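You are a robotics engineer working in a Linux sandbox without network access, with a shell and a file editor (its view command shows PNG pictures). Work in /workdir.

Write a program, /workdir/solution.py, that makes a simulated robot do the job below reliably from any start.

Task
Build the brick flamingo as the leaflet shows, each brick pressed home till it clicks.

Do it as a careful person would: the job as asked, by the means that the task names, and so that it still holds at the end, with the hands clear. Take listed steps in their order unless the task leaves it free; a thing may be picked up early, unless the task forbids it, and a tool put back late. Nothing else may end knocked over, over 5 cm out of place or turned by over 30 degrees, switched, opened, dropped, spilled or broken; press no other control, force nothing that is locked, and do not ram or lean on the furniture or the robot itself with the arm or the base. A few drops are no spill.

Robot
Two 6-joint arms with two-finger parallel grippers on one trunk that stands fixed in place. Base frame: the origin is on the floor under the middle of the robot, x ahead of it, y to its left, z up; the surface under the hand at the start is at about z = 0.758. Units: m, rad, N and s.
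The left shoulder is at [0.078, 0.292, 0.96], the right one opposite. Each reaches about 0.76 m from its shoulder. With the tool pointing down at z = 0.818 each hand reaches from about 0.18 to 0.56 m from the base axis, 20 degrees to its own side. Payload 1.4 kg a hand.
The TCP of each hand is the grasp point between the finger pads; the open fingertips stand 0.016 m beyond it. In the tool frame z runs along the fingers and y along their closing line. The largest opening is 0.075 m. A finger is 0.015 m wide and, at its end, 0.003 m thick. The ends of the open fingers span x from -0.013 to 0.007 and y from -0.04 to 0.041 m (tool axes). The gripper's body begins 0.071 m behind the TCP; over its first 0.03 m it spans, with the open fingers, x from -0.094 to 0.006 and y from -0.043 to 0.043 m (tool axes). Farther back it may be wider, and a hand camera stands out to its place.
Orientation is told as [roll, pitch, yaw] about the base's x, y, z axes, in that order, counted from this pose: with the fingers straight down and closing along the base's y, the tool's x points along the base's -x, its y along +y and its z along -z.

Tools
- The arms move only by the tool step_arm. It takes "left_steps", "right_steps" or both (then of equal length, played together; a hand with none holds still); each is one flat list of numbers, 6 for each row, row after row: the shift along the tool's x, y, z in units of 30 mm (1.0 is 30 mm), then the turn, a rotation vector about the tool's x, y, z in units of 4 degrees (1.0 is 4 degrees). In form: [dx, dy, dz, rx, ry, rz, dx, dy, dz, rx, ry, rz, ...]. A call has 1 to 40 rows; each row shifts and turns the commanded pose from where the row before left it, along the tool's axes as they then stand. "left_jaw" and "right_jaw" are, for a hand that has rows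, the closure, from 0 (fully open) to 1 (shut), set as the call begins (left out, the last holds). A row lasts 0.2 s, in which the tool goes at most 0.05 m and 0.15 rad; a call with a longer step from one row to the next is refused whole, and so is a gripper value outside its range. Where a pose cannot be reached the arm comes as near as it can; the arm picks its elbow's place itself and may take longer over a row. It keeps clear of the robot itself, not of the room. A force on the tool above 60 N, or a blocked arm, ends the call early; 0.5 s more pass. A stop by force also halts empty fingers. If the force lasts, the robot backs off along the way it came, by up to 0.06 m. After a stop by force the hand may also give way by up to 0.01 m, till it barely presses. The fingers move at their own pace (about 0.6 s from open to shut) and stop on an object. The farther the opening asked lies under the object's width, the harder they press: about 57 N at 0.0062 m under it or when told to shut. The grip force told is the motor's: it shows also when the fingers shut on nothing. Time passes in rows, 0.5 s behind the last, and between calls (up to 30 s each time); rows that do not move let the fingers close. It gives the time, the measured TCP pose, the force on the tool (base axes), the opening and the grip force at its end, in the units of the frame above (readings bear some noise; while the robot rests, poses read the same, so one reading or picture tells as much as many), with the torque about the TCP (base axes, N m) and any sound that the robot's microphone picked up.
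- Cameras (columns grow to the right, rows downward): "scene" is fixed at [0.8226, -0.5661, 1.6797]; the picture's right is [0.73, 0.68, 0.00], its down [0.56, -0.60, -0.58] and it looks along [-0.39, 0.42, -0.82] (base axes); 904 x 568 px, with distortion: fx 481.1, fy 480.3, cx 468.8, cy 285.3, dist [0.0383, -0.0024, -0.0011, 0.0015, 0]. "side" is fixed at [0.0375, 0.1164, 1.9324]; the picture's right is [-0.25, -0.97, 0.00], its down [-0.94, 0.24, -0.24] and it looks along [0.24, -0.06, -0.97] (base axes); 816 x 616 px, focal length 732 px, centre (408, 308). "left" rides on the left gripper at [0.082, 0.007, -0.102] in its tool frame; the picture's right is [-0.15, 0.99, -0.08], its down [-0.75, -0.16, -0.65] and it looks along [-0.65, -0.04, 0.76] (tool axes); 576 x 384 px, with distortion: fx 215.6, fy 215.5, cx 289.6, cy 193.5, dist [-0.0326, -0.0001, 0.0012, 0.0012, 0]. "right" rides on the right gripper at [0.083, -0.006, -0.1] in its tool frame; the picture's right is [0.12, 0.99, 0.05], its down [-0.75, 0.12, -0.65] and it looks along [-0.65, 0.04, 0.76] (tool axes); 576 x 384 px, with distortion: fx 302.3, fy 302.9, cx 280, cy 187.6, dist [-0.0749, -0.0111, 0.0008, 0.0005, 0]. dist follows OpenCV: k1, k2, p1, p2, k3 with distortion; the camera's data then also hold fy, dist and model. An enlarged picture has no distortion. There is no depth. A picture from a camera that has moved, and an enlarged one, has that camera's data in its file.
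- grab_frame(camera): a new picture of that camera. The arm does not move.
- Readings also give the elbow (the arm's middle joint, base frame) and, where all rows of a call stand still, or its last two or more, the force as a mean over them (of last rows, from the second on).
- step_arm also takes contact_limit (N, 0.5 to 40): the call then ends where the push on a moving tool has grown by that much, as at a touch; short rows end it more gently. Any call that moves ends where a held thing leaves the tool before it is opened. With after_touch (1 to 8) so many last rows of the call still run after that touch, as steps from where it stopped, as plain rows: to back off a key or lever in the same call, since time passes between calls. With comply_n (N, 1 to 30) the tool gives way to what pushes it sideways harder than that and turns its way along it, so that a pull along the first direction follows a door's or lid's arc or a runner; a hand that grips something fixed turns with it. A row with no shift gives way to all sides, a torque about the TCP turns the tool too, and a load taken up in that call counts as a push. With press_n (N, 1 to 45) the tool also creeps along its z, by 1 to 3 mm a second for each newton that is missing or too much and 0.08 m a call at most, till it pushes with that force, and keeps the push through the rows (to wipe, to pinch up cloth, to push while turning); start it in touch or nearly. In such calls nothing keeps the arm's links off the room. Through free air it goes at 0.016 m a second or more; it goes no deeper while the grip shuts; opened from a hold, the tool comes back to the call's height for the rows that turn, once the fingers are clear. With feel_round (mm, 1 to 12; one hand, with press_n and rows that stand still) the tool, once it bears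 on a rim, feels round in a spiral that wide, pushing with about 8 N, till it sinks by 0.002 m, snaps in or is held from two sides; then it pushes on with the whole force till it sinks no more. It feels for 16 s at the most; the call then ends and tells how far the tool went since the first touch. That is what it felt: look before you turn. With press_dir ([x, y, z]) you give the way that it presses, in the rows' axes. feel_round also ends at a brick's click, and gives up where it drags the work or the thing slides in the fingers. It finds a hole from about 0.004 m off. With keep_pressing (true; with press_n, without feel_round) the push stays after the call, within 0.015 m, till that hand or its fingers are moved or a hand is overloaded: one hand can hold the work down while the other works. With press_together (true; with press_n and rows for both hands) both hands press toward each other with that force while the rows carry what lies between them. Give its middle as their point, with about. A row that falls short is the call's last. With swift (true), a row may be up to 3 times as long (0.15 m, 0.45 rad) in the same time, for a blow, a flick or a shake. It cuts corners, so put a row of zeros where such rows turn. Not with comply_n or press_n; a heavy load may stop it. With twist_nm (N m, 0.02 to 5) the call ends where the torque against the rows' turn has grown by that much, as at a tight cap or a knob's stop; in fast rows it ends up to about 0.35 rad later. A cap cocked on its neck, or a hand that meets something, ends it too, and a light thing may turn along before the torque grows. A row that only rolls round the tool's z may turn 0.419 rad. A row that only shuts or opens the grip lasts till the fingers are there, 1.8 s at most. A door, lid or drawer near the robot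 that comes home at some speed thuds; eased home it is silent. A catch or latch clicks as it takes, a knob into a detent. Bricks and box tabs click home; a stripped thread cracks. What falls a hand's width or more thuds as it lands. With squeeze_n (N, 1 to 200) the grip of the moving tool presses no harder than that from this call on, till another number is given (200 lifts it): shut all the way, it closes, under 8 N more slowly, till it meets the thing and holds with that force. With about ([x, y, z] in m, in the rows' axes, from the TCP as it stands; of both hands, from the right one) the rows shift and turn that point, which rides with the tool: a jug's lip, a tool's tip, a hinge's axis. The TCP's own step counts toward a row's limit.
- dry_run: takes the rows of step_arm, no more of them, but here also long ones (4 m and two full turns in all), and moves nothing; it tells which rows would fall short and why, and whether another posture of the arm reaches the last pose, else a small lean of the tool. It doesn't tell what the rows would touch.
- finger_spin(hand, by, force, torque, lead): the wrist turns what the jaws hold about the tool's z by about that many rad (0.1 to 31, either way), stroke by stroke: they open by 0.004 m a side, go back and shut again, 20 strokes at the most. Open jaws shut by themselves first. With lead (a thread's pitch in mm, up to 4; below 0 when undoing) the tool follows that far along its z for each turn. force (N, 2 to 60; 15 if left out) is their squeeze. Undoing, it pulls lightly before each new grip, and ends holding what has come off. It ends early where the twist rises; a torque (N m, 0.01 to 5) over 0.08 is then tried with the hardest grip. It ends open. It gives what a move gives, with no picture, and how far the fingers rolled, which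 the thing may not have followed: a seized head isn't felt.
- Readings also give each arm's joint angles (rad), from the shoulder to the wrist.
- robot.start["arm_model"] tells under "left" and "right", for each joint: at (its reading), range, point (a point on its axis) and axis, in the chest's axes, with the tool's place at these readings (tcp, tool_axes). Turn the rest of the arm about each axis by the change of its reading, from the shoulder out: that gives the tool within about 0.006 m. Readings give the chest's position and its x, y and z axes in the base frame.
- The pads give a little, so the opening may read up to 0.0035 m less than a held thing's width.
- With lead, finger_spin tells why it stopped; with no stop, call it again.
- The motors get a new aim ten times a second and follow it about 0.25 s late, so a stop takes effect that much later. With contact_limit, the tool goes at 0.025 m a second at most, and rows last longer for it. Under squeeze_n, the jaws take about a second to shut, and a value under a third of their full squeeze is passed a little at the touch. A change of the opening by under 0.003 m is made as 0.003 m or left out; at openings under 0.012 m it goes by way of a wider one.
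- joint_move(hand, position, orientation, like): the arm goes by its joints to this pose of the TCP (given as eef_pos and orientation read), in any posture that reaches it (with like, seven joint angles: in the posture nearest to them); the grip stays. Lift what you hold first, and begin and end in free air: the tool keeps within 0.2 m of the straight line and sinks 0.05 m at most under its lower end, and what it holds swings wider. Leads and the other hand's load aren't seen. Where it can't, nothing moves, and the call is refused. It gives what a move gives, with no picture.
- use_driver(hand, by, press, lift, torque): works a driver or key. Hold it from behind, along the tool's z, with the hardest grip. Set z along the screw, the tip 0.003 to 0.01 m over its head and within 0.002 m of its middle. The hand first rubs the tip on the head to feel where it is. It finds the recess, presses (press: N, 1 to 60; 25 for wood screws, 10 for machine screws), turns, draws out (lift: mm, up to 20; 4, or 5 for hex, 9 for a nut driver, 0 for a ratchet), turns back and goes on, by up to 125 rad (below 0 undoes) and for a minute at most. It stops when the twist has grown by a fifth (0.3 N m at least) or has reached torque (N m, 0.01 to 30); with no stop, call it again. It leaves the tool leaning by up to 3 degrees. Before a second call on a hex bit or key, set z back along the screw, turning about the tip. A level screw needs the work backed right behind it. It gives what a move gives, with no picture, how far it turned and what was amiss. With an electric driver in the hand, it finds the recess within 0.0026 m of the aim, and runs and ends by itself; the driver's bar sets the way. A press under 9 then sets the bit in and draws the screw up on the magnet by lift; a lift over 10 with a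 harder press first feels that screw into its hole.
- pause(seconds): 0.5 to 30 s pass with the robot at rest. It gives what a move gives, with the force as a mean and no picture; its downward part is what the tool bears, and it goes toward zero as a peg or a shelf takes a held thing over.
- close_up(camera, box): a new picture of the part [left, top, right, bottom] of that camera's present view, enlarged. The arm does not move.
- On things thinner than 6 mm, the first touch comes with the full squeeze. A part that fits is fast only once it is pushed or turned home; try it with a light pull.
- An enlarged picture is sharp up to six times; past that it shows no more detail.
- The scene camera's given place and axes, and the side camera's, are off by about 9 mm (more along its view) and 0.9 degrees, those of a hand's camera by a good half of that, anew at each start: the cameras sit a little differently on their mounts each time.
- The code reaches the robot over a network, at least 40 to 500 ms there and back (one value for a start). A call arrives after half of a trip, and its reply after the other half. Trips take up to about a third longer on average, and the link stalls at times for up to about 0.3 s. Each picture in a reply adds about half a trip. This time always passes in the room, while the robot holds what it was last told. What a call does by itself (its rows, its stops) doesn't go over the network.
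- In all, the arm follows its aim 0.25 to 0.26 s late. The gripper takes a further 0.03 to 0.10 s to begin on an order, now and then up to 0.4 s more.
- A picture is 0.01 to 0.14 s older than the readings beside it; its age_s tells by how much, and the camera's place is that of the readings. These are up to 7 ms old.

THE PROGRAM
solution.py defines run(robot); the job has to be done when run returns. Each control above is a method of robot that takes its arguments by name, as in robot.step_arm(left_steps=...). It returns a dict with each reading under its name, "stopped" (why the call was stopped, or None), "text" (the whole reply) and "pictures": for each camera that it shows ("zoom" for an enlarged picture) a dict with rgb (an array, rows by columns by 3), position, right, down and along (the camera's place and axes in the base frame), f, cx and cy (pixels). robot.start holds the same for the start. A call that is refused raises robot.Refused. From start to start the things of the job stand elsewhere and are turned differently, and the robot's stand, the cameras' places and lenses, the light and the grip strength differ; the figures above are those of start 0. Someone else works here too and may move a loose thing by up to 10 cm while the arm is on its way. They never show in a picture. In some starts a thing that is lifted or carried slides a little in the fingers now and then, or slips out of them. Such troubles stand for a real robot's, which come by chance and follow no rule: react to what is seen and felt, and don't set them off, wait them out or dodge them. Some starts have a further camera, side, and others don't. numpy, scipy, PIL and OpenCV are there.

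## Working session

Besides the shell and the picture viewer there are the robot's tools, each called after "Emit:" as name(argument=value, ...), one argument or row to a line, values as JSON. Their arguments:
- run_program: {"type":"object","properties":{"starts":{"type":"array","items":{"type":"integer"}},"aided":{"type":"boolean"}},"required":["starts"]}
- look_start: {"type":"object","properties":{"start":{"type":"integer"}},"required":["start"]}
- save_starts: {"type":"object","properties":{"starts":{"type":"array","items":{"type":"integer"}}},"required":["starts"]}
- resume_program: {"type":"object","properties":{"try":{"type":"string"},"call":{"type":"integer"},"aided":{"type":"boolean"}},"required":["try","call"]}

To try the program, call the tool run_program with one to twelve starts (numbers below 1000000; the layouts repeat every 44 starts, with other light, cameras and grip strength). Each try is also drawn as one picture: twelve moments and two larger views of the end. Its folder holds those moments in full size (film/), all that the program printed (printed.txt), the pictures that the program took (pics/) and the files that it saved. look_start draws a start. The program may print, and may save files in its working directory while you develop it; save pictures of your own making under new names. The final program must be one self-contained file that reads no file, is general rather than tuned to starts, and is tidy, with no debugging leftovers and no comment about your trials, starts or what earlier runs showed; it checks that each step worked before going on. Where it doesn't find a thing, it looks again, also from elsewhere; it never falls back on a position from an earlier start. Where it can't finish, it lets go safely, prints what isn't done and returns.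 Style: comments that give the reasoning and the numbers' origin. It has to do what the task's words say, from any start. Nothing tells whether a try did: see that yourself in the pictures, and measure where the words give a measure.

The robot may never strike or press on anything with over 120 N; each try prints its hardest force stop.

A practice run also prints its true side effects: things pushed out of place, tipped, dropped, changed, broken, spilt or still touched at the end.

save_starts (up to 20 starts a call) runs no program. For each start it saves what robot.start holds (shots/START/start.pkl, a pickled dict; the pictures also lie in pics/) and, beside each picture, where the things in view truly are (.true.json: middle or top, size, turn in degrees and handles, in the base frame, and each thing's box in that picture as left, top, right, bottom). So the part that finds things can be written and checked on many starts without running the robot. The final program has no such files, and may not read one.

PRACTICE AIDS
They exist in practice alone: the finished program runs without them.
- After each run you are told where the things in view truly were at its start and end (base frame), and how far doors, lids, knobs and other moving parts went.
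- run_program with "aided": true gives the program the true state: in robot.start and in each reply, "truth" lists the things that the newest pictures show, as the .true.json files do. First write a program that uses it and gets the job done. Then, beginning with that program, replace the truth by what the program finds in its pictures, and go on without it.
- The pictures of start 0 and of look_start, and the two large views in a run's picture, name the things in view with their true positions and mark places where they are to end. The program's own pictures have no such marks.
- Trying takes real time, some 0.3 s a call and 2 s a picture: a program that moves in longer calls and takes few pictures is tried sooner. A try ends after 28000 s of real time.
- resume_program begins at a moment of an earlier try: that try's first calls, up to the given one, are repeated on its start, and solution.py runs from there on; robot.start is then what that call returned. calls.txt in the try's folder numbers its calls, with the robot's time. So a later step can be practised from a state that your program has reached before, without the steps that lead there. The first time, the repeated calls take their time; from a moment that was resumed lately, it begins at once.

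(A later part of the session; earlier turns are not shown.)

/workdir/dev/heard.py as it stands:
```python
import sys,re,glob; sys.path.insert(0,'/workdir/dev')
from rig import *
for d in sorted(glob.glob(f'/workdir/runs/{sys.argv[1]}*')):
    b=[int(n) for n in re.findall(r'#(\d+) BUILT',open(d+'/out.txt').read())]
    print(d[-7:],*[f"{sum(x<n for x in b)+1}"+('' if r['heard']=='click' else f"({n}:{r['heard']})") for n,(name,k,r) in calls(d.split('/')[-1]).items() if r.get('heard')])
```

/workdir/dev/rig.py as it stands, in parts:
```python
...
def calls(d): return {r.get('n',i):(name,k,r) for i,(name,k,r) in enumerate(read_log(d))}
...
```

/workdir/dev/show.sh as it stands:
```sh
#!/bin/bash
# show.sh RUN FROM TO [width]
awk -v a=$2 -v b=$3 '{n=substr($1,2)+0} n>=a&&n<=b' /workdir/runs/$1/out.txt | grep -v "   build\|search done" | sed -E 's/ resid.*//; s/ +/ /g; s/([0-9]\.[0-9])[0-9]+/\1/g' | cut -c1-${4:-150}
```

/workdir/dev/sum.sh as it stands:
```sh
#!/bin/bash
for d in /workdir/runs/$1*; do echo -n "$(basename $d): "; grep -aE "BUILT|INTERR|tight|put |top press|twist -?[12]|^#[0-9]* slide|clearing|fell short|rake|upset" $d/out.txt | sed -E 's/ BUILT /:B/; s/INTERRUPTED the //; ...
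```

Emit:
run_program(
  starts=[29,31,47,88,99,92,94,96,97,101,104,105],
)

```text
start 29: the program ran to its end; ended at 1127 s after 680 calls; force stops 0; side effects: none; picture: runs/031_start29/film.png
truly, at the start (base frame, m): light blue base plate middle [0.402, 0.175, 0.768], turned -96.0 degrees; light green two-by-two building plate middle [0.359, 0.444, 0.773], turned -155.0 degrees; orange round brick middle [0.629, 0.479, 0.774], turned -56.0 degrees; orange round brick middle [0.383, 0.35, 0.779], turned -33.0 degrees; orange round brick middle [0.312, 0.04, 0.774], turned -158.0 degrees; orange round brick middle [0.455, -0.339, 0.774], turned -109.0 degrees; pink two-by-six brick middle [0.451, 0.414, 0.779], turned -89.0 degrees; pink two-by-four brick middle [0.261, 0.008, 0.774], turned 89.0 degrees; white two-by-two sloped brick middle [0.218, 0.378, 0.774], turned -17.0 degrees; pink round brick middle [0.323, 0.389, 0.779], turned 79.0 degrees; red two-by-two sloped brick middle [0.503, -0.125, 0.779], turned 92.0 degrees; pink round brick middle [0.515, 0.123, 0.774], turned 109.0 degrees; pink two-by-three brick middle [0.341, -0.069, 0.779], turned -94.0 degrees; white one-by-two brick middle [0.491, 0.284, 0.774], turned -106.0 degrees; black two-by-two sloped brick middle [0.274, 0.183, 0.774], turned 36.0 degrees; pink two-by-two building plate middle [0.481, 0.044, 0.768], turned -11.0 degrees
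truly, at the end (base frame, m): light blue base plate middle [0.397, 0.174, 0.768], turned -95.0 degrees; light green two-by-two building plate middle [0.424, 0.108, 0.774], turned 85.0 degrees; orange round brick middle [0.4, 0.206, 0.8], turned 85.0 degrees; orange round brick middle [0.4, 0.206, 0.781], turned 85.0 degrees; orange round brick middle [0.396, 0.158, 0.781], turned 85.0 degrees; orange round brick middle [0.396, 0.158, 0.8], turned -5.0 degrees; pink two-by-six brick middle [0.397, 0.174, 0.819], turned 85.0 degrees; pink two-by-four brick middle [0.399, 0.19, 0.838], turned -95.0 degrees; white two-by-two sloped brick middle [0.395, 0.142, 0.838], turned -95.0 degrees; pink round brick middle [0.4, 0.206, 0.877], turned -95.0 degrees; red two-by-two sloped brick middle [0.397, 0.174, 0.858], turned -95.0 degrees; pink round brick middle [0.4, 0.206, 0.857], turned -95.0 degrees; pink two-by-three brick middle [0.4, 0.214, 0.896], turned 85.0 degrees; white one-by-two brick middle [0.399, 0.198, 0.915], turned -5.0 degrees; black two-by-two sloped brick middle [0.401, 0.222, 0.915], turned 85.0 degrees; pink two-by-two building plate middle [0.4, 0.206, 0.928], turned -5.0 degrees

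start 31: the program ran to its end; ended at 1123 s after 686 calls; force stops 0; side effects: none; picture: runs/031_start31/film.png
truly, at the start (base frame, m): light blue base plate middle [0.415, 0.169, 0.756], turned -76.0 degrees; light green two-by-two building plate middle [0.39, 0.456, 0.761], turned 134.0 degrees; orange round brick middle [0.224, 0.625, 0.762], turned 56.0 degrees; orange round brick middle [0.374, 0.54, 0.767], turned 51.0 degrees; orange round brick middle [0.49, -0.295, 0.762], turned 162.0 degrees; orange round brick middle [0.443, 0.053, 0.762], turned 115.0 degrees; pink two-by-six brick middle [0.487, 0.316, 0.762], turned -175.0 degrees; pink two-by-four brick middle [0.553, 0.068, 0.762], turned 136.0 degrees; white two-by-two sloped brick middle [0.365, 0.279, 0.762], turned -19.0 degrees; pink round brick middle [0.532, 0.522, 0.762], turned 76.0 degrees; red two-by-two sloped brick middle [0.614, -0.042, 0.765], turned -72.0 degrees; pink round brick middle [0.502, -0.207, 0.767], turned 13.0 degrees; pink two-by-three brick middle [0.338, 0.071, 0.762], turned 16.0 degrees; white one-by-two brick middle [0.291, 0.618, 0.762], turned -111.0 degrees; black two-by-two sloped brick middle [0.274, 0.184, 0.762], turned -86.0 degrees; pink two-by-two building plate middle [0.575, -0.203, 0.761], turned -80.0 degrees
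truly, at the end (base frame, m): light blue base plate middle [0.414, 0.163, 0.756], turned -77.0 degrees; light green two-by-two building plate middle [0.46, 0.109, 0.762], turned 103.0 degrees; orange round brick middle [0.418, 0.148, 0.788], turned -167.0 degrees; orange round brick middle [0.407, 0.194, 0.769], turned -167.0 degrees; orange round brick middle [0.407, 0.194, 0.788], turned 103.0 degrees; orange round brick middle [0.418, 0.148, 0.769], turned -77.0 degrees; pink two-by-six brick middle [0.414, 0.163, 0.807], turned 103.0 degrees; pink two-by-four brick middle [0.411, 0.179, 0.826], turned 103.0 degrees; white two-by-two sloped brick middle [0.422, 0.132, 0.826], turned -77.0 degrees; pink round brick middle [0.407, 0.195, 0.845], turned -167.0 degrees; red two-by-two sloped brick middle [0.414, 0.163, 0.845], turned -77.0 degrees; pink round brick middle [0.407, 0.195, 0.865], turned 103.0 degrees; pink two-by-three brick middle [0.405, 0.203, 0.884], turned 103.0 degrees; white one-by-two brick middle [0.409, 0.187, 0.903], turned -166.0 degrees; black two-by-two sloped brick middle [0.404, 0.211, 0.903], turned 103.0 degrees; pink two-by-two building plate middle [0.407, 0.195, 0.916], turned -167.0 degrees

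start 47: the program ran to its end; ended at 1397 s after 948 calls; force stops 0; side effects: none; picture: runs/031_start47/film.png
truly, at the start (base frame, m): light blue base plate middle [0.493, 0.104, 0.762], turned -35.0 degrees; light green two-by-two building plate middle [0.467, 0.415, 0.767], turned 32.0 degrees; orange round brick middle [0.464, 0.628, 0.768], turned 155.0 degrees; orange round brick middle [0.386, 0.259, 0.768], turned 129.0 degrees; orange round brick middle [0.358, 0.093, 0.768], turned -6.0 degrees; orange round brick middle [0.388, -0.004, 0.768], turned -100.0 degrees; pink two-by-six brick middle [0.55, 0.453, 0.773], turned 80.0 degrees; pink two-by-four brick middle [0.635, -0.217, 0.77], turned -118.0 degrees; white two-by-two sloped brick middle [0.614, 0.499, 0.768], turned -52.0 degrees; pink round brick middle [0.405, 0.337, 0.773], turned -40.0 degrees; red two-by-two sloped brick middle [0.461, -0.005, 0.768], turned -71.0 degrees; pink round brick middle [0.312, -0.015, 0.768], turned -72.0 degrees; pink two-by-three brick middle [0.307, -0.151, 0.768], turned -96.0 degrees; white one-by-two brick middle [0.568, 0.259, 0.768], turned -76.0 degrees; black two-by-two sloped brick middle [0.413, 0.467, 0.773], turned 71.0 degrees; pink two-by-two building plate middle [0.442, -0.348, 0.762], turned -149.0 degrees
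truly, at the end (base frame, m): light blue base plate middle [0.492, 0.098, 0.762], turned -36.0 degrees; light green two-by-two building plate middle [0.563, 0.085, 0.768], turned -36.0 degrees; orange round brick middle [0.466, 0.117, 0.794], turned 54.0 degrees; orange round brick middle [0.505, 0.088, 0.794], turned -37.0 degrees; orange round brick middle [0.505, 0.088, 0.775], turned -37.0 degrees; orange round brick middle [0.466, 0.117, 0.775], turned 144.0 degrees; pink two-by-six brick middle [0.492, 0.098, 0.813], turned -37.0 degrees; pink two-by-four brick middle [0.479, 0.107, 0.832], turned -37.0 degrees; white two-by-two sloped brick middle [0.518, 0.078, 0.832], turned -37.0 degrees; pink round brick middle [0.466, 0.116, 0.871], turned 53.0 degrees; red two-by-two sloped brick middle [0.492, 0.098, 0.852], turned -37.0 degrees; pink round brick middle [0.466, 0.117, 0.851], turned 143.0 degrees; pink two-by-three brick middle [0.46, 0.121, 0.89], turned -37.0 degrees; white one-by-two brick middle [0.568, 0.259, 0.768], turned -76.0 degrees; black two-by-two sloped brick middle [0.391, 0.445, 0.773], turned 77.0 degrees; pink two-by-two building plate middle [0.442, -0.348, 0.762], turned -149.0 degrees
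Not finished, as no white 1x2 brick was found. Still to go on: white 1x2 brick, black slope, pink 2x2 plate.

start 88: the program ran to its end; ended at 1167 s after 591 calls; force stops 0; side effects: none; picture: runs/031_start88/film.png
truly, at the start (base frame, m): light blue base plate middle [0.419, -0.063, 0.763], turned -77.0 degrees; light green two-by-two building plate middle [0.338, -0.468, 0.768], turned 69.0 degrees; orange round brick middle [0.29, -0.113, 0.769], turned 7.0 degrees; orange round brick middle [0.248, 0.252, 0.769], turned 111.0 degrees; orange round brick middle [0.457, -0.567, 0.769], turned -8.0 degrees; orange round brick middle [0.415, 0.226, 0.774], turned -77.0 degrees; pink two-by-six brick middle [0.486, 0.236, 0.774], turned 86.0 degrees; pink two-by-four brick middle [0.405, -0.463, 0.774], turned 133.0 degrees; white two-by-two sloped brick middle [0.443, -0.395, 0.774], turned 20.0 degrees; pink round brick middle [0.394, 0.407, 0.769], turned 7.0 degrees; red two-by-two sloped brick middle [0.541, -0.565, 0.769], turned -75.0 degrees; pink round brick middle [0.307, -0.185, 0.769], turned 50.0 degrees; pink two-by-three brick middle [0.22, -0.383, 0.769], turned 170.0 degrees; white one-by-two brick middle [0.326, 0.151, 0.774], turned 165.0 degrees; black two-by-two sloped brick middle [0.29, -0.009, 0.769], turned -156.0 degrees; pink two-by-two building plate middle [0.392, 0.172, 0.768], turned 155.0 degrees
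truly, at the end (base frame, m): light blue base plate middle [0.422, -0.064, 0.763], turned -75.0 degrees; light green two-by-two building plate middle [0.375, -0.01, 0.769], turned -75.0 degrees; orange round brick middle [0.418, -0.048, 0.776], turned 15.0 degrees; orange round brick middle [0.418, -0.048, 0.795], turned 15.0 degrees; orange round brick middle [0.43, -0.095, 0.795], turned 105.0 degrees; orange round brick middle [0.43, -0.095, 0.776], turned -75.0 degrees; pink two-by-six brick middle [0.422, -0.064, 0.814], turned 105.0 degrees; pink two-by-four brick middle [0.426, -0.079, 0.833], turned -75.0 degrees; white two-by-two sloped brick middle [0.414, -0.033, 0.833], turned 105.0 degrees; pink round brick middle [0.431, -0.095, 0.872], turned 15.0 degrees; red two-by-two sloped brick middle [0.422, -0.064, 0.853], turned 105.0 degrees; pink round brick middle [0.431, -0.095, 0.853], turned 105.0 degrees; pink two-by-three brick middle [0.433, -0.102, 0.891], turned 105.0 degrees; white one-by-two brick middle [0.428, -0.087, 0.91], turned -165.0 degrees; black two-by-two sloped brick middle [0.435, -0.11, 0.91], turned -75.0 degrees; pink two-by-two building plate middle [0.43, -0.094, 0.923], turned 105.0 degrees

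start 99: the program ran to its end; ended at 1522 s after 768 calls; force stops 0; side effects: none; picture: runs/031_start99/film.png
truly, at the start (base frame, m): light blue base plate middle [0.422, 0.031, 0.768], turned -104.0 degrees; light green two-by-two building plate middle [0.485, 0.271, 0.773], turned -110.0 degrees; orange round brick middle [0.469, 0.209, 0.779], turned 24.0 degrees; orange round brick middle [0.419, 0.329, 0.779], turned 116.0 degrees; orange round brick middle [0.444, -0.55, 0.774], turned -170.0 degrees; orange round brick middle [0.323, -0.021, 0.774], turned -179.0 degrees; pink two-by-six brick middle [0.307, 0.19, 0.774], turned 68.0 degrees; pink two-by-four brick middle [0.539, -0.322, 0.774], turned 72.0 degrees; white two-by-two sloped brick middle [0.299, -0.33, 0.779], turned -1.0 degrees; pink round brick middle [0.488, 0.133, 0.774], turned 46.0 degrees; red two-by-two sloped brick middle [0.578, 0.358, 0.779], turned 18.0 degrees; pink round brick middle [0.36, -0.101, 0.774], turned -86.0 degrees; pink two-by-three brick middle [0.372, -0.332, 0.779], turned 68.0 degrees; white one-by-two brick middle [0.346, 0.324, 0.774], turned 167.0 degrees; black two-by-two sloped brick middle [0.313, 0.074, 0.774], turned -19.0 degrees; pink two-by-two building plate middle [0.248, -0.325, 0.768], turned 104.0 degrees
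truly, at the end (base frame, m): light blue base plate middle [0.429, 0.044, 0.768], turned -103.0 degrees; light green two-by-two building plate middle [0.412, 0.113, 0.774], turned 77.0 degrees; orange round brick middle [0.422, 0.013, 0.8], turned -13.0 degrees; orange round brick middle [0.422, 0.013, 0.78], turned -103.0 degrees; orange round brick middle [0.432, 0.059, 0.8], turned 77.0 degrees; orange round brick middle [0.432, 0.06, 0.78], turned -13.0 degrees; pink two-by-six brick middle [0.429, 0.044, 0.819], turned 77.0 degrees; pink two-by-four brick middle [0.425, 0.028, 0.838], turned 77.0 degrees; white two-by-two sloped brick middle [0.436, 0.075, 0.838], turned 77.0 degrees; pink round brick middle [0.422, 0.013, 0.857], turned 167.0 degrees; red two-by-two sloped brick middle [0.429, 0.044, 0.857], turned 77.0 degrees; pink round brick middle [0.422, 0.013, 0.876], turned -103.0 degrees; pink two-by-three brick middle [0.42, 0.005, 0.896], turned 77.0 degrees; white one-by-two brick middle [0.424, 0.02, 0.915], turned 167.0 degrees; black two-by-two sloped brick middle [0.418, -0.003, 0.915], turned -103.0 degrees; pink two-by-two building plate middle [0.422, 0.013, 0.928], turned -103.0 degrees

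start 92: the program ran to its end; ended at 1581 s after 965 calls; force stops 0; side effects: none; picture: runs/031_start92/film.png
truly, at the start (base frame, m): light blue base plate middle [0.49, 0.186, 0.761], turned -87.0 degrees; light green two-by-two building plate middle [0.441, 0.411, 0.766], turned 122.0 degrees; orange round brick middle [0.39, 0.196, 0.768], turned -151.0 degrees; orange round brick middle [0.73, 0.473, 0.768], turned -147.0 degrees; orange round brick middle [0.405, 0.48, 0.773], turned -163.0 degrees; orange round brick middle [0.546, -0.307, 0.768], turned -43.0 degrees; pink two-by-six brick middle [0.334, 0.567, 0.768], turned 41.0 degrees; pink two-by-four brick middle [0.573, 0.037, 0.768], turned 9.0 degrees; white two-by-two sloped brick middle [0.332, 0.132, 0.768], turned -7.0 degrees; pink round brick middle [0.574, -0.213, 0.773], turned 15.0 degrees; red two-by-two sloped brick middle [0.415, -0.322, 0.768], turned 107.0 degrees; pink round brick middle [0.478, -0.317, 0.768], turned -141.0 degrees; pink two-by-three brick middle [0.4, 0.115, 0.768], turned -109.0 degrees; white one-by-two brick middle [0.603, 0.458, 0.768], turned 82.0 degrees; black two-by-two sloped brick middle [0.487, 0.603, 0.768], turned -174.0 degrees; pink two-by-two building plate middle [0.495, 0.043, 0.761], turned -170.0 degrees
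truly, at the end (base frame, m): light blue base plate middle [0.493, 0.187, 0.761], turned -88.0 degrees; light green two-by-two building plate middle [0.528, 0.124, 0.768], turned 92.0 degrees; orange round brick middle [0.494, 0.171, 0.774], turned 2.0 degrees; orange round brick middle [0.492, 0.219, 0.793], turned -178.0 degrees; orange round brick middle [0.492, 0.219, 0.774], turned -178.0 degrees; orange round brick middle [0.494, 0.171, 0.793], turned -88.0 degrees; pink two-by-six brick middle [0.493, 0.187, 0.812], turned -88.0 degrees; pink two-by-four brick middle [0.493, 0.203, 0.832], turned -88.0 degrees; white two-by-two sloped brick middle [0.495, 0.155, 0.832], turned -88.0 degrees; pink round brick middle [0.493, 0.219, 0.87], turned -88.0 degrees; red two-by-two sloped brick middle [0.494, 0.187, 0.851], turned -88.0 degrees; pink round brick middle [0.492, 0.219, 0.851], turned 92.0 degrees; pink two-by-three brick middle [0.492, 0.227, 0.889], turned 92.0 degrees; white one-by-two brick middle [0.493, 0.211, 0.909], turned 2.0 degrees; black two-by-two sloped brick middle [0.492, 0.234, 0.909], turned 92.0 degrees; pink two-by-two building plate middle [0.493, 0.219, 0.921], turned -178.0 degrees

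start 94: the program ran to its end; ended at 1761 s after 767 calls; force stops 0; side effects: none; picture: runs/031_start94/film.png
truly, at the start (base frame, m): light blue base plate middle [0.458, 0.025, 0.766], turned -74.0 degrees; light green two-by-two building plate middle [0.398, 0.282, 0.771], turned -75.0 degrees; orange round brick middle [0.499, 0.184, 0.777], turned 55.0 degrees; orange round brick middle [0.312, 0.068, 0.772], turned -99.0 degrees; orange round brick middle [0.676, -0.24, 0.777], turned 111.0 degrees; orange round brick middle [0.349, -0.138, 0.772], turned -164.0 degrees; pink two-by-six brick middle [0.636, 0.394, 0.775], turned 20.0 degrees; pink two-by-four brick middle [0.443, -0.474, 0.772], turned 88.0 degrees; white two-by-two sloped brick middle [0.336, 0.198, 0.777], turned -156.0 degrees; pink round brick middle [0.557, 0.074, 0.772], turned -30.0 degrees; red two-by-two sloped brick middle [0.449, -0.113, 0.772], turned -166.0 degrees; pink round brick middle [0.436, -0.176, 0.777], turned 1.0 degrees; pink two-by-three brick middle [0.577, -0.049, 0.772], turned 128.0 degrees; white one-by-two brick middle [0.38, -0.033, 0.772], turned -52.0 degrees; black two-by-two sloped brick middle [0.521, -0.105, 0.772], turned 176.0 degrees; pink two-by-two building plate middle [0.55, -0.344, 0.771], turned 6.0 degrees
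truly, at the end (base frame, m): light blue base plate middle [0.456, 0.024, 0.766], turned -75.0 degrees; light green two-by-two building plate middle [0.504, -0.03, 0.772], turned -165.0 degrees; orange round brick middle [0.448, 0.054, 0.779], turned 105.0 degrees; orange round brick middle [0.46, 0.008, 0.779], turned 105.0 degrees; orange round brick middle [0.448, 0.054, 0.798], turned -75.0 degrees; orange round brick middle [0.46, 0.008, 0.798], turned 105.0 degrees; pink two-by-six brick middle [0.456, 0.024, 0.817], turned -75.0 degrees; pink two-by-four brick middle [0.452, 0.039, 0.836], turned 105.0 degrees; white two-by-two sloped brick middle [0.465, -0.007, 0.836], turned -75.0 degrees; pink round brick middle [0.448, 0.055, 0.856], turned -75.0 degrees; red two-by-two sloped brick middle [0.456, 0.024, 0.856], turned -75.0 degrees; pink round brick middle [0.448, 0.055, 0.875], turned -165.0 degrees; pink two-by-three brick middle [0.446, 0.062, 0.894], turned 105.0 degrees; white one-by-two brick middle [0.451, 0.047, 0.913], turned -166.0 degrees; black two-by-two sloped brick middle [0.444, 0.07, 0.913], turned 105.0 degrees; pink two-by-two building plate middle [0.449, 0.055, 0.926], turned -166.0 degrees

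start 96: the program ran to its end; ended at 2166 s after 1388 calls; force stops 0; side effects: none; picture: runs/031_start96/film.png
truly, at the start (base frame, m): light blue base plate middle [0.542, 0.07, 0.759], turned -80.0 degrees; light green two-by-two building plate middle [0.454, -0.213, 0.764], turned 22.0 degrees; orange round brick middle [0.531, 0.572, 0.766], turned -59.0 degrees; orange round brick middle [0.334, 0.415, 0.766], turned -37.0 degrees; orange round brick middle [0.371, -0.233, 0.766], turned 160.0 degrees; orange round brick middle [0.409, -0.319, 0.771], turned 106.0 degrees; pink two-by-six brick middle [0.581, 0.404, 0.771], turned 93.0 degrees; pink two-by-four brick middle [0.643, -0.437, 0.766], turned -28.0 degrees; white two-by-two sloped brick middle [0.485, 0.206, 0.766], turned 144.0 degrees; pink round brick middle [0.371, 0.548, 0.766], turned 96.0 degrees; red two-by-two sloped brick middle [0.39, 0.007, 0.766], turned -117.0 degrees; pink round brick middle [0.369, -0.092, 0.766], turned 14.0 degrees; pink two-by-three brick middle [0.459, -0.138, 0.771], turned 165.0 degrees; white one-by-two brick middle [0.544, 0.207, 0.766], turned 22.0 degrees; black two-by-two sloped brick middle [0.399, 0.136, 0.766], turned 41.0 degrees; pink two-by-two building plate middle [0.489, 0.407, 0.764], turned 5.0 degrees
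truly, at the end (base frame, m): light blue base plate middle [0.467, 0.089, 0.759], turned -80.0 degrees; light green two-by-two building plate middle [0.51, 0.031, 0.766], turned 10.0 degrees; orange round brick middle [0.462, 0.12, 0.791], turned 100.0 degrees; orange round brick middle [0.462, 0.12, 0.772], turned 10.0 degrees; orange round brick middle [0.47, 0.073, 0.772], turned 10.0 degrees; orange round brick middle [0.47, 0.073, 0.791], turned 100.0 degrees; pink two-by-six brick middle [0.467, 0.088, 0.811], turned 100.0 degrees; pink two-by-four brick middle [0.464, 0.104, 0.83], turned 100.0 degrees; white two-by-two sloped brick middle [0.473, 0.057, 0.83], turned -80.0 degrees; pink round brick middle [0.461, 0.12, 0.868], turned -170.0 degrees; red two-by-two sloped brick middle [0.467, 0.088, 0.849], turned -80.0 degrees; pink round brick middle [0.461, 0.12, 0.849], turned -170.0 degrees; pink two-by-three brick middle [0.459, 0.128, 0.888], turned -80.0 degrees; white one-by-two brick middle [0.462, 0.112, 0.907], turned 10.0 degrees; black two-by-two sloped brick middle [0.458, 0.136, 0.907], turned 100.0 degrees; pink two-by-two building plate middle [0.461, 0.12, 0.92], turned 10.0 degrees
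All bricks are on, but a joint may be loose: not every one was heard to click home.

start 97: the program ran to its end; ended at 1886 s after 787 calls; force stops 0; side effects: none; picture: runs/031_start97/film.png
truly, at the start (base frame, m): light blue base plate middle [0.412, 0.054, 0.767], turned -94.0 degrees; light green two-by-two building plate middle [0.375, 0.296, 0.772], turned 152.0 degrees; orange round brick middle [0.329, 0.317, 0.778], turned -146.0 degrees; orange round brick middle [0.238, 0.269, 0.773], turned 120.0 degrees; orange round brick middle [0.281, -0.427, 0.773], turned 144.0 degrees; orange round brick middle [0.481, -0.064, 0.773], turned -72.0 degrees; pink two-by-six brick middle [0.451, 0.268, 0.778], turned 105.0 degrees; pink two-by-four brick middle [0.462, -0.315, 0.778], turned 180.0 degrees; white two-by-two sloped brick middle [0.532, 0.345, 0.773], turned -149.0 degrees; pink round brick middle [0.242, 0.472, 0.773], turned -93.0 degrees; red two-by-two sloped brick middle [0.386, -0.235, 0.778], turned -90.0 degrees; pink round brick middle [0.463, -0.138, 0.778], turned 24.0 degrees; pink two-by-three brick middle [0.32, -0.062, 0.773], turned -2.0 degrees; white one-by-two brick middle [0.357, 0.227, 0.778], turned 79.0 degrees; black two-by-two sloped brick middle [0.259, 0.083, 0.773], turned 175.0 degrees; pink two-by-two building plate middle [0.262, -0.007, 0.767], turned 39.0 degrees
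truly, at the end (base frame, m): light blue base plate middle [0.429, 0.086, 0.767], turned -97.0 degrees; light green two-by-two building plate middle [0.453, 0.019, 0.773], turned -7.0 degrees; orange round brick middle [0.433, 0.118, 0.78], turned -97.0 degrees; orange round brick middle [0.427, 0.07, 0.799], turned 83.0 degrees; orange round brick middle [0.433, 0.118, 0.799], turned -7.0 degrees; orange round brick middle [0.427, 0.07, 0.78], turned -7.0 degrees; pink two-by-six brick middle [0.429, 0.086, 0.818], turned 83.0 degrees; pink two-by-four brick middle [0.431, 0.102, 0.838], turned -97.0 degrees; white two-by-two sloped brick middle [0.425, 0.054, 0.838], turned -97.0 degrees; pink round brick middle [0.433, 0.118, 0.876], turned 173.0 degrees; red two-by-two sloped brick middle [0.429, 0.086, 0.857], turned -97.0 degrees; pink round brick middle [0.433, 0.118, 0.857], turned 83.0 degrees; pink two-by-three brick middle [0.435, 0.126, 0.895], turned 83.0 degrees; white one-by-two brick middle [0.433, 0.11, 0.914], turned 173.0 degrees; black two-by-two sloped brick middle [0.436, 0.134, 0.914], turned 83.0 degrees; pink two-by-two building plate middle [0.434, 0.118, 0.927], turned 173.0 degrees

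start 101: the program ran to its end; ended at 6696 s after 5147 calls; force stops 0; side effects: flamingo on the floor; picture: runs/031_start101/film.png
truly, at the start (base frame, m): light blue base plate middle [0.364, 0.142, 0.768], turned -91.0 degrees; light green two-by-two building plate middle [0.305, 0.362, 0.773], turned -2.0 degrees; orange round brick middle [0.239, 0.16, 0.774], turned -18.0 degrees; orange round brick middle [0.176, 0.558, 0.774], turned -121.0 degrees; orange round brick middle [0.507, -0.045, 0.779], turned 5.0 degrees; orange round brick middle [0.372, -0.385, 0.774], turned -177.0 degrees; pink two-by-six brick middle [0.463, 0.504, 0.776], turned -92.0 degrees; pink two-by-four brick middle [0.456, 0.024, 0.774], turned -118.0 degrees; white two-by-two sloped brick middle [0.249, 0.057, 0.774], turned 156.0 degrees; pink round brick middle [0.268, 0.246, 0.782], turned 152.0 degrees; red two-by-two sloped brick middle [0.277, -0.019, 0.774], turned -130.0 degrees; pink round brick middle [0.44, -0.232, 0.779], turned -128.0 degrees; pink two-by-three brick middle [0.573, -0.37, 0.774], turned 129.0 degrees; white one-by-two brick middle [0.181, 0.264, 0.774], turned 125.0 degrees; black two-by-two sloped brick middle [0.467, 0.161, 0.774], turned -174.0 degrees; pink two-by-two building plate middle [0.378, 0.013, 0.768], turned 32.0 degrees
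truly, at the end (base frame, m): 
Not finished, as too many attempts failed. Still to go on: pink round brick, pink 2x3 brick, white 1x2 brick, black slope, pink 2x2 plate.

start 104: the program ran to its end; ended at 1395 s after 764 calls; force stops 0; side effects: none; picture: runs/031_start104/film.png
truly, at the start (base frame, m): light blue base plate middle [0.567, 0.057, 0.763], turned -96.0 degrees; light green two-by-two building plate middle [0.411, -0.285, 0.768], turned 77.0 degrees; orange round brick middle [0.664, 0.48, 0.77], turned -147.0 degrees; orange round brick middle [0.484, 0.33, 0.775], turned -65.0 degrees; orange round brick middle [0.427, -0.033, 0.77], turned 161.0 degrees; orange round brick middle [0.412, 0.077, 0.77], turned 125.0 degrees; pink two-by-six brick middle [0.52, 0.395, 0.775], turned 22.0 degrees; pink two-by-four brick middle [0.614, -0.101, 0.77], turned 156.0 degrees; white two-by-two sloped brick middle [0.422, 0.148, 0.77], turned 18.0 degrees; pink round brick middle [0.483, 0.22, 0.775], turned 22.0 degrees; red two-by-two sloped brick middle [0.658, -0.3, 0.772], turned -112.0 degrees; pink round brick middle [0.367, -0.039, 0.77], turned 95.0 degrees; pink two-by-three brick middle [0.449, -0.162, 0.775], turned 176.0 degrees; white one-by-two brick middle [0.534, 0.218, 0.775], turned -18.0 degrees; black two-by-two sloped brick middle [0.407, 0.248, 0.77], turned -117.0 degrees; pink two-by-two building plate middle [0.548, 0.304, 0.768], turned -56.0 degrees
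truly, at the end (base frame, m): light blue base plate middle [0.474, 0.102, 0.763], turned -95.0 degrees; light green two-by-two building plate middle [0.501, 0.036, 0.77], turned 85.0 degrees; orange round brick middle [0.477, 0.134, 0.795], turned -5.0 degrees; orange round brick middle [0.473, 0.086, 0.795], turned 175.0 degrees; orange round brick middle [0.477, 0.134, 0.776], turned -5.0 degrees; orange round brick middle [0.473, 0.086, 0.776], turned 85.0 degrees; pink two-by-six brick middle [0.474, 0.102, 0.814], turned -95.0 degrees; pink two-by-four brick middle [0.476, 0.118, 0.834], turned -95.0 degrees; white two-by-two sloped brick middle [0.472, 0.071, 0.834], turned -95.0 degrees; pink round brick middle [0.477, 0.134, 0.853], turned 85.0 degrees; red two-by-two sloped brick middle [0.474, 0.102, 0.853], turned -95.0 degrees; pink round brick middle [0.477, 0.134, 0.872], turned 175.0 degrees; pink two-by-three brick middle [0.478, 0.142, 0.891], turned -95.0 degrees; white one-by-two brick middle [0.476, 0.126, 0.91], turned -5.0 degrees; black two-by-two sloped brick middle [0.478, 0.15, 0.91], turned 85.0 degrees; pink two-by-two building plate middle [0.477, 0.134, 0.923], turned -95.0 degrees

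start 105: the program ran to its end; ended at 1258 s after 850 calls; force stops 0; side effects: none; picture: runs/031_start105/film.png
truly, at the start (base frame, m): light blue base plate middle [0.385, 0.043, 0.775], turned -63.0 degrees; light green two-by-two building plate middle [0.336, 0.287, 0.78], turned -105.0 degrees; orange round brick middle [0.188, 0.321, 0.781], turned 97.0 degrees; orange round brick middle [0.237, 0.173, 0.781], turned 2.0 degrees; orange round brick middle [0.296, -0.023, 0.781], turned 152.0 degrees; orange round brick middle [0.331, -0.117, 0.781], turned 76.0 degrees; pink two-by-six brick middle [0.581, 0.437, 0.781], turned -94.0 degrees; pink two-by-four brick middle [0.55, -0.067, 0.781], turned -15.0 degrees; white two-by-two sloped brick middle [0.271, 0.069, 0.781], turned 127.0 degrees; pink round brick middle [0.276, 0.52, 0.781], turned -178.0 degrees; red two-by-two sloped brick middle [0.459, -0.105, 0.781], turned 14.0 degrees; pink round brick middle [0.368, -0.399, 0.781], turned 100.0 degrees; pink two-by-three brick middle [0.524, 0.046, 0.781], turned 118.0 degrees; white one-by-two brick middle [0.343, 0.541, 0.781], turned 96.0 degrees; black two-by-two sloped brick middle [0.329, 0.22, 0.786], turned -123.0 degrees; pink two-by-two building plate middle [0.614, -0.43, 0.775], turned -107.0 degrees
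truly, at the end (base frame, m): light blue base plate middle [0.381, 0.045, 0.775], turned -63.0 degrees; light green two-by-two building plate middle [0.438, 0.003, 0.781], turned -63.0 degrees; orange round brick middle [0.366, 0.074, 0.807], turned -63.0 degrees; orange round brick middle [0.388, 0.031, 0.807], turned -63.0 degrees; orange round brick middle [0.388, 0.031, 0.788], turned 27.0 degrees; orange round brick middle [0.366, 0.074, 0.788], turned -63.0 degrees; pink two-by-six brick middle [0.38, 0.045, 0.826], turned 117.0 degrees; pink two-by-four brick middle [0.373, 0.059, 0.845], turned 117.0 degrees; white two-by-two sloped brick middle [0.395, 0.017, 0.845], turned -63.0 degrees; pink round brick middle [0.276, 0.52, 0.781], turned -178.0 degrees; red two-by-two sloped brick middle [0.391, -0.118, 0.776], turned -165.0 degrees; pink round brick middle [0.366, 0.074, 0.864], turned 117.0 degrees; pink two-by-three brick middle [0.524, 0.046, 0.781], turned 118.0 degrees; white one-by-two brick middle [0.343, 0.541, 0.781], turned 96.0 degrees; black two-by-two sloped brick middle [0.329, 0.22, 0.786], turned -123.0 degrees; pink two-by-two building plate middle [0.614, -0.43, 0.775], turned -107.0 degrees
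Not finished, as no red slope was found. Still to go on: red slope, pink round brick, pink 2x3 brick, white 1x2 brick, black slope, pink 2x2 plate.
```

```bash
cd /workdir; cp -r src bak/src_031; python3 dev/heard.py 031 | cut -c1-250; dev/sum.sh 031 2>&1 | grep -E "start(101|105|96|47):" | sed -E 's/[0-9]+ put\|//g' | cut -c1-1300
```

```text
tart101 1 2 3 4 5 6 7 8 9 10 11(628:thud, thud)
tart104 1 2 3 4 5 6 7 8 9 10 11 12 13 14 15
tart105 1 2 3 4 5 6 7 8 9
start29 1 2 3 4 5 6 7 8 9 10 11 12 13 14 15
start31 1 2 3 4 5 6 7 8 9 10 11 12 13 14 15
start47 1 2 3 4 5 6 7 8 9 10 11 12
start88 1 2 3 4 5 6 7 8 9 10 11 12 13 14 15
start92 1 2 3 4 5(487:thud) 5 6 7 8 9 10 11(794:pop) 11 12(823:click, click) 13 14 15
start94 1 2 3 4 5 6 7(375:click, pop) 7 8 9 10 11 12 13 14 15 16(739:pop) 16
start96 1 2 3 4 5 6 7 8 9 10 11 12 13 14(1158:click, pop) 15 16(1240:pop, click)
start97 1 2 3 4 5 6 7 8 9 10(536:click, pop) 11 12 13(644:click, pop) 14 14 15 16
start99 1 2 3 4 5 6 7 8 9 10 11 12 13 14 15
031_start101: 156 clearing|206:B1|237:B2|269:B3|296:B4|365:B5|402:B6|432:B7|475:B8|503:B9|535:B10|555 pink round brick is no longer there|804    fell short the right arm stopped: stopped in row 13 (right hand): t|807 right arm stopped: stopped in row 9 (right hand): the arm was blocked |1059    fell short the right arm stopped: stopped in row 13 (right hand): |1062 right arm stopped: stopped in row 9 (right hand): the arm was blocked|1314    fell short the right arm stopped: stopped in row 13 (right hand): |1317 right arm stopped: stopped in row 9 (right hand): the arm was blocked|1569    fell short the right arm stopped: stopped in row 13 (right hand): |1572 right arm stopped: stopped in row 9 (right hand): the arm was blocked|1824    fell short the right arm stopped: stopped in row 13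 (right hand): |1827 right arm stopped: stopped in row 9 (right hand): the arm was blocked|2079    fell short the right arm stopped: stopped in row 13 (right hand): |2082 right arm stopped: stopped in row 9 (right hand): the arm was blocked|2334    fell short the right arm stopped: stopped in row 13 (right hand): |2337 right arm stopped: stopped in row 9 (right hand): the arm was blocked|2589    fell short the right arm stopped: stopped in row 13 (right hand): |2592 right arm stopped: stopped in ro
031_start105: 164:B1|196:B2|228:B3|260:B4|290:B5|290 twist 15|344:B6|374:B7|409:B8|441:B9|450 fingers did not shut on the sides of the red slope|461 fingers did not shut on the sides of the red slope|472 fingers did not shut on the sides of the red slope|474 rake right red slope
031_start47: 143:B1|171:B2|203:B3|235:B4|260:B5|290:B6|290 twist 15|298 INTERRUPTED something keeps the fingers from the white slope|300 twist 15|308 INTERRUPTED something keeps the fingers from the white slope|310 twist 15|314 white slope is not between the fingers|316 rake left white slope|328 twist 15|370:B7|425:B8|453:B9|483:B10|485 pink round brick is no longer there|521:B11|523 pink 2x3 brick has moved|549:B12|551 white 1x2 brick is no longer there|557 white 1x2 brick is no longer there|634    fell short the right arm stopped: stopped in row 9 (right hand): th|639    fell short the right arm stopped:|820    fell short the right arm stopped: stopped in row 14 (right hand): t
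031_start96: 116 clearing|132 slide|184:B1|214:B2|244:B3|296:B4|323:B5|323 twist 14|367:B6|384 white slope is no longer there|448 white slope is no longer there|528 white slope is no longer there|594 white slope is no longer there|677 white slope is no longer there|743 white slope is no longer there|887:B7|960:B8|990:B9|1023:B10|1054:B11|1103:B12|1131:B13|1163:B14|1228:B15|1240    top press 26 1|1248    top press 26 0|1256    top press 26 0|1267    top press 26 0|1277    top press 26 0|1288    top press 26 0|1296    top press 26 0|1304    top press 26 0|1315    top press 40 0|1325    top press 40 0|1332    top press 40 0|1342    top press 40 0|1352    top press 40 0|1364    top press 40 0|1374    top press 40 0|1385    top press 40 0
```

View /workdir/runs/031_start101/film.png

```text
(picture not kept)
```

```bash
cd /workdir && grep -n "pink round\|white 1x2" runs/031_start101/out.txt | head -12 | cut -c1-200; dev/show.sh 031_start101 535 660 200 | grep -v state | head -40; grep -m3 "fell short\|INTERR.*blocked" runs/031_start101/out.txt | cut -c1-250
```

```text
32:#107    new pink round brick [438 -233 766] -128 0
40:#125    new pink round brick [266 247 772] -27.8 0
43:#154    new white 1x2 brick [178 264 765] 35.3 0
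333:#475 pick left pink round brick [266 247 772] lean [0.00] twist 0 pad [0.00 0.00 16] [-0.29 0.17 0.87 -1.05 0.00 -0.19]
334:#477    again pink round brick 0.688 True [2.55 0.92 -1.23] 0.482 ((pink round brick 73.9)) 73.8
340:#486 attach left pink round brick [-0.53 0.31 0.33 -0.65 -0.01 -1.06] lean 0.655
387:#535 pick right pink round brick [438 -233 766] lean [0.00] twist 0 pad [0.00 0.00 13] [0.28 0.68 0.15 -0.82 -0.00 1.41]
388:#539    again pink round brick 0.839 True [0.76 1.28 0.28] 0.629 ((pink round brick 104)) 104
393:#545 put right pink round brick [258 96 763] -135
399:#551 pick left pink round brick [257 97 767] lean [0.00] twist 0 pad [0.00 0.00 13] [-0.82 0.42 0.56 -0.99 0.00 0.04]
400:#555    again pink round brick 0.0341 False [-0.09 -12 8.85] 3.62 () -52.2
401:#555 INTERRUPTED the pink round brick is no longer there
#535 left [-0.4 -0.1 1.0 0.0 0.1 -0.0]
#535 BUILT 10
#535 plan (4.8)
#535 pick right pink round brick [438 -233 766] lean [0.0] twist 0 pad [0.0 0.0 13] [0.2 0.6 0.1 -0.8 -0.0 1.4]
#539 again pink round brick 0.8 True [0.7 1.2 0.2] 0.6 ((pink round brick 104)) 104
#541 down 0.7 [0.0 0.2 -0.2] [-0.6 0.1 1.1]
#542 settled [0.0 0.1 0.3]
#545 hold 0.7 [0.2 -0.0 -0.4 0.0 -1.0 -0.1] 30.9
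#545 deliver [inf inf inf inf] 4.3
#545 put right pink round brick [258 96 763] -135
#547 hold 0.7 [-0.0 -0.0 -0.0 0.1 0.0 -0.0] 30.9
#548 landed [-0.5 -1.4 1.7 -0.1 0.0 -0.1]
#551 plan (0.7)
#551 pick left pink round brick [257 97 767] lean [0.0] twist 0 pad [0.0 0.0 13] [-0.8 0.4 0.5 -0.9 0.0 0.0]
#555 again pink round brick 0.0 False [-0.0 -12 8.8] 3.6 () -52.2
#555 INTERRUPTED the pink round brick is no longer there
#615 again pink 2x3 brick 0.8 True [-2.9 -1.2 2.0] 1.4 ((pink 2x3 brick 196)) 196
#617 again pink 2x2 plate 0.9 True [-2.3 2.1 -0.1] 0.3 ((pink 2x2 plate 158)) 158
#628 HEARD thud, thud
#804    fell short the right arm stopped: stopped in row 13 (right hand): the arm was blocked (hand on something outside); the commanded pose is now the measured one
#807 INTERRUPTED the right arm stopped: stopped in row 9 (right hand): the arm was blocked (hand on something outside); the commanded pose is now the measured one
#1059    fell short the right arm stopped: stopped in row 13 (right hand): the arm was blocked (hand on something outside); the commanded pose is now the measured one
```

```bash
cd /workdir && grep "red slope" runs/031_start105/out.txt | head -3 | cut -c1-200; dev/show.sh 031_start105 441 500 200 | grep -v state | head -40
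```

```text
#89    new red slope [459 -107 770] 14.1 0
#441 pick right red slope [459 -107 770] lean [0.00] twist 0 pad [-3.00 0.00 20] [0.43 1.01 -0.51 -0.50 -0.00 -0.19]
#443    again red slope 0.734 True [0.38 0.85 -0.19] 0.546 ((red slope 124)) 124
#441 left [0.5 0.5 0.1 0.1 -0.3 0.0]
#441 BUILT 9
#441 plan (2.8)
#441 pick right red slope [459 -107 770] lean [0.0] twist 0 pad [-3.0 0.0 20] [0.4 1.0 -0.5 -0.5 -0.0 -0.1]
#443 again red slope 0.7 True [0.3 0.8 -0.1] 0.5 ((red slope 124)) 124
#445 down 0.9 [-0.0 0.3 -0.6] [-0.8 -0.0 3.5]
#449 settled [-0.0 -0.6 -0.8]
#450 INTERRUPTED the fingers did not shut on the sides of the red slope
#452 plan (5.8)
#452 pick right red slope [460 -106 769] lean [0.0] twist 0 pad [-3.0 0.0 20] [0.4 1.0 -0.5 -0.5 -0.0 -0.1]
#454 again red slope 0.6 True [-1.7 2.4 1.3] 0.6 ((red slope 123)) 123
#456 down 0.9 [0.6 0.0 -1.3] [-0.3 -0.8 6.0]
#460 settled [-0.6 -0.1 -2.3]
#461 INTERRUPTED the fingers did not shut on the sides of the red slope
#463 plan (6.1)
#463 pick left red slope [459 -104 769] lean [20] twist 0 pad [-3.0 -0.0 13] [-0.9 1.2 -0.7 -0.5 0.3 -1.9]
#467 again red slope 0.8 True [2.2 2.3 2.9] 0.6 ((red slope 125)) 125
#469 down 1.0 [0.0 -0.3 0.1] [0.3 0.4 3.6]
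#471 settled [0.3 0.3 0.7]
#472 INTERRUPTED the fingers did not shut on the sides of the red slope
#474 plan (7.8)
#474 rake right red slope [461 -102 772] [-70 0.0 0.0] [0.5 0.6 0.1 -1.1 -0.1 1.2]
#478 again red slope 0.8 True [-0.5 -0.3 -2.5] 0.0 ((red slope 104)) 104
#480 down 0.8 [-0.8 -0.2 -0.5] [-0.8 -3.2 3.7]
#484 settled [-0.3 -1.1 -0.6]
#485 hooked [-0.6 0.4 2.2]
#490 again red slope -0.0 False [3.5 -6.3 -13] 1.5 () 3.8
```

```bash
cd /workdir && cat dev/pics.py; python3 - <<'E'
import sys; sys.path.insert(0,'/workdir/dev')
from rig import *
C=calls('031_start105')
for k in (449,450,451,460,461,471,472,473):
    n,a,r=C[k]; print(k,n,r['right_finger_gap'],r['right_gripper_force'],r['left_finger_gap'],r['left_gripper_force'],a.get('right_jaw'),a.get('left_jaw'))
E
python3 dev/pics.py /tmp/a.png 031_start105:445 031_start105:469 031_start105:490 031_start105:492 031_start47:551 031_start47:557 031_start96:384 031_start96:448 031_start101:555
```

```text
"""pics.py OUT RUN:N ... -> montage of logged pictures, with the fits drawn where it was a 'measure'"""
import sys; sys.path.insert(0,'/workdir/dev')
from viz import *
ims=[]; cache={}
for a in sys.argv[2:]:
    run,n=a.split(':'); raw=n.endswith('r'); n=int(n.rstrip('r'))
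    if run not in cache: cache={run:(calls(run),{k['n']:k for k in notes(run,'measure')})}
    C,M=cache[run]; pic=picture_from(zoom(C,n)); items=[]
    if n in M and not raw:
        k=M[n]; pic.screens=[(Jaws(k['gap']),inv(k['mount']))]; sh=FLAMINGO[k['step']][0]
        parts=[(s,inv(k['slot'])@T) for s,T in FLAMINGO[:k['step']]]
        items=[(Outline(pic,[(sh,np.eye(4))],k['held']),k['held']),(Outline(pic,parts,k['model'],[(sh,k['held'])]),k['model'])]
    im=cv2.resize(overlay(pic,items),(576,384),interpolation=cv2.INTER_AREA); cv2.putText(im,a,(5,18),0,.55,(0,255,255),1,cv2.LINE_AA); ims.append(im)
w=2 if len(ims)<=4 else 3
while len(ims)%w: ims.append(ims[0]*0)
cv2.imwrite(sys.argv[1],np.vstack([np.hstack(ims[i:i+w]) for i in range(0,len(ims),w)]))
449 step_arm 0.0447 0.0 0.0447 0.0 None None
450 step_arm 0.0369 58.9 0.0447 0.0 1.0 None
451 step_arm 0.042 0.1 0.0447 0.1 0.44133333333333336 None
460 step_arm 0.045 0.0 0.0447 0.1 None None
461 step_arm 0.0369 59.1 0.0447 0.1 1.0 None
471 step_arm 0.042 0.0 0.0447 0.3 None None
472 step_arm 0.042 0.0 0.0369 59.3 None 1.0
473 step_arm 0.042 0.1 0.042 0.1 None 0.44133333333333336
```

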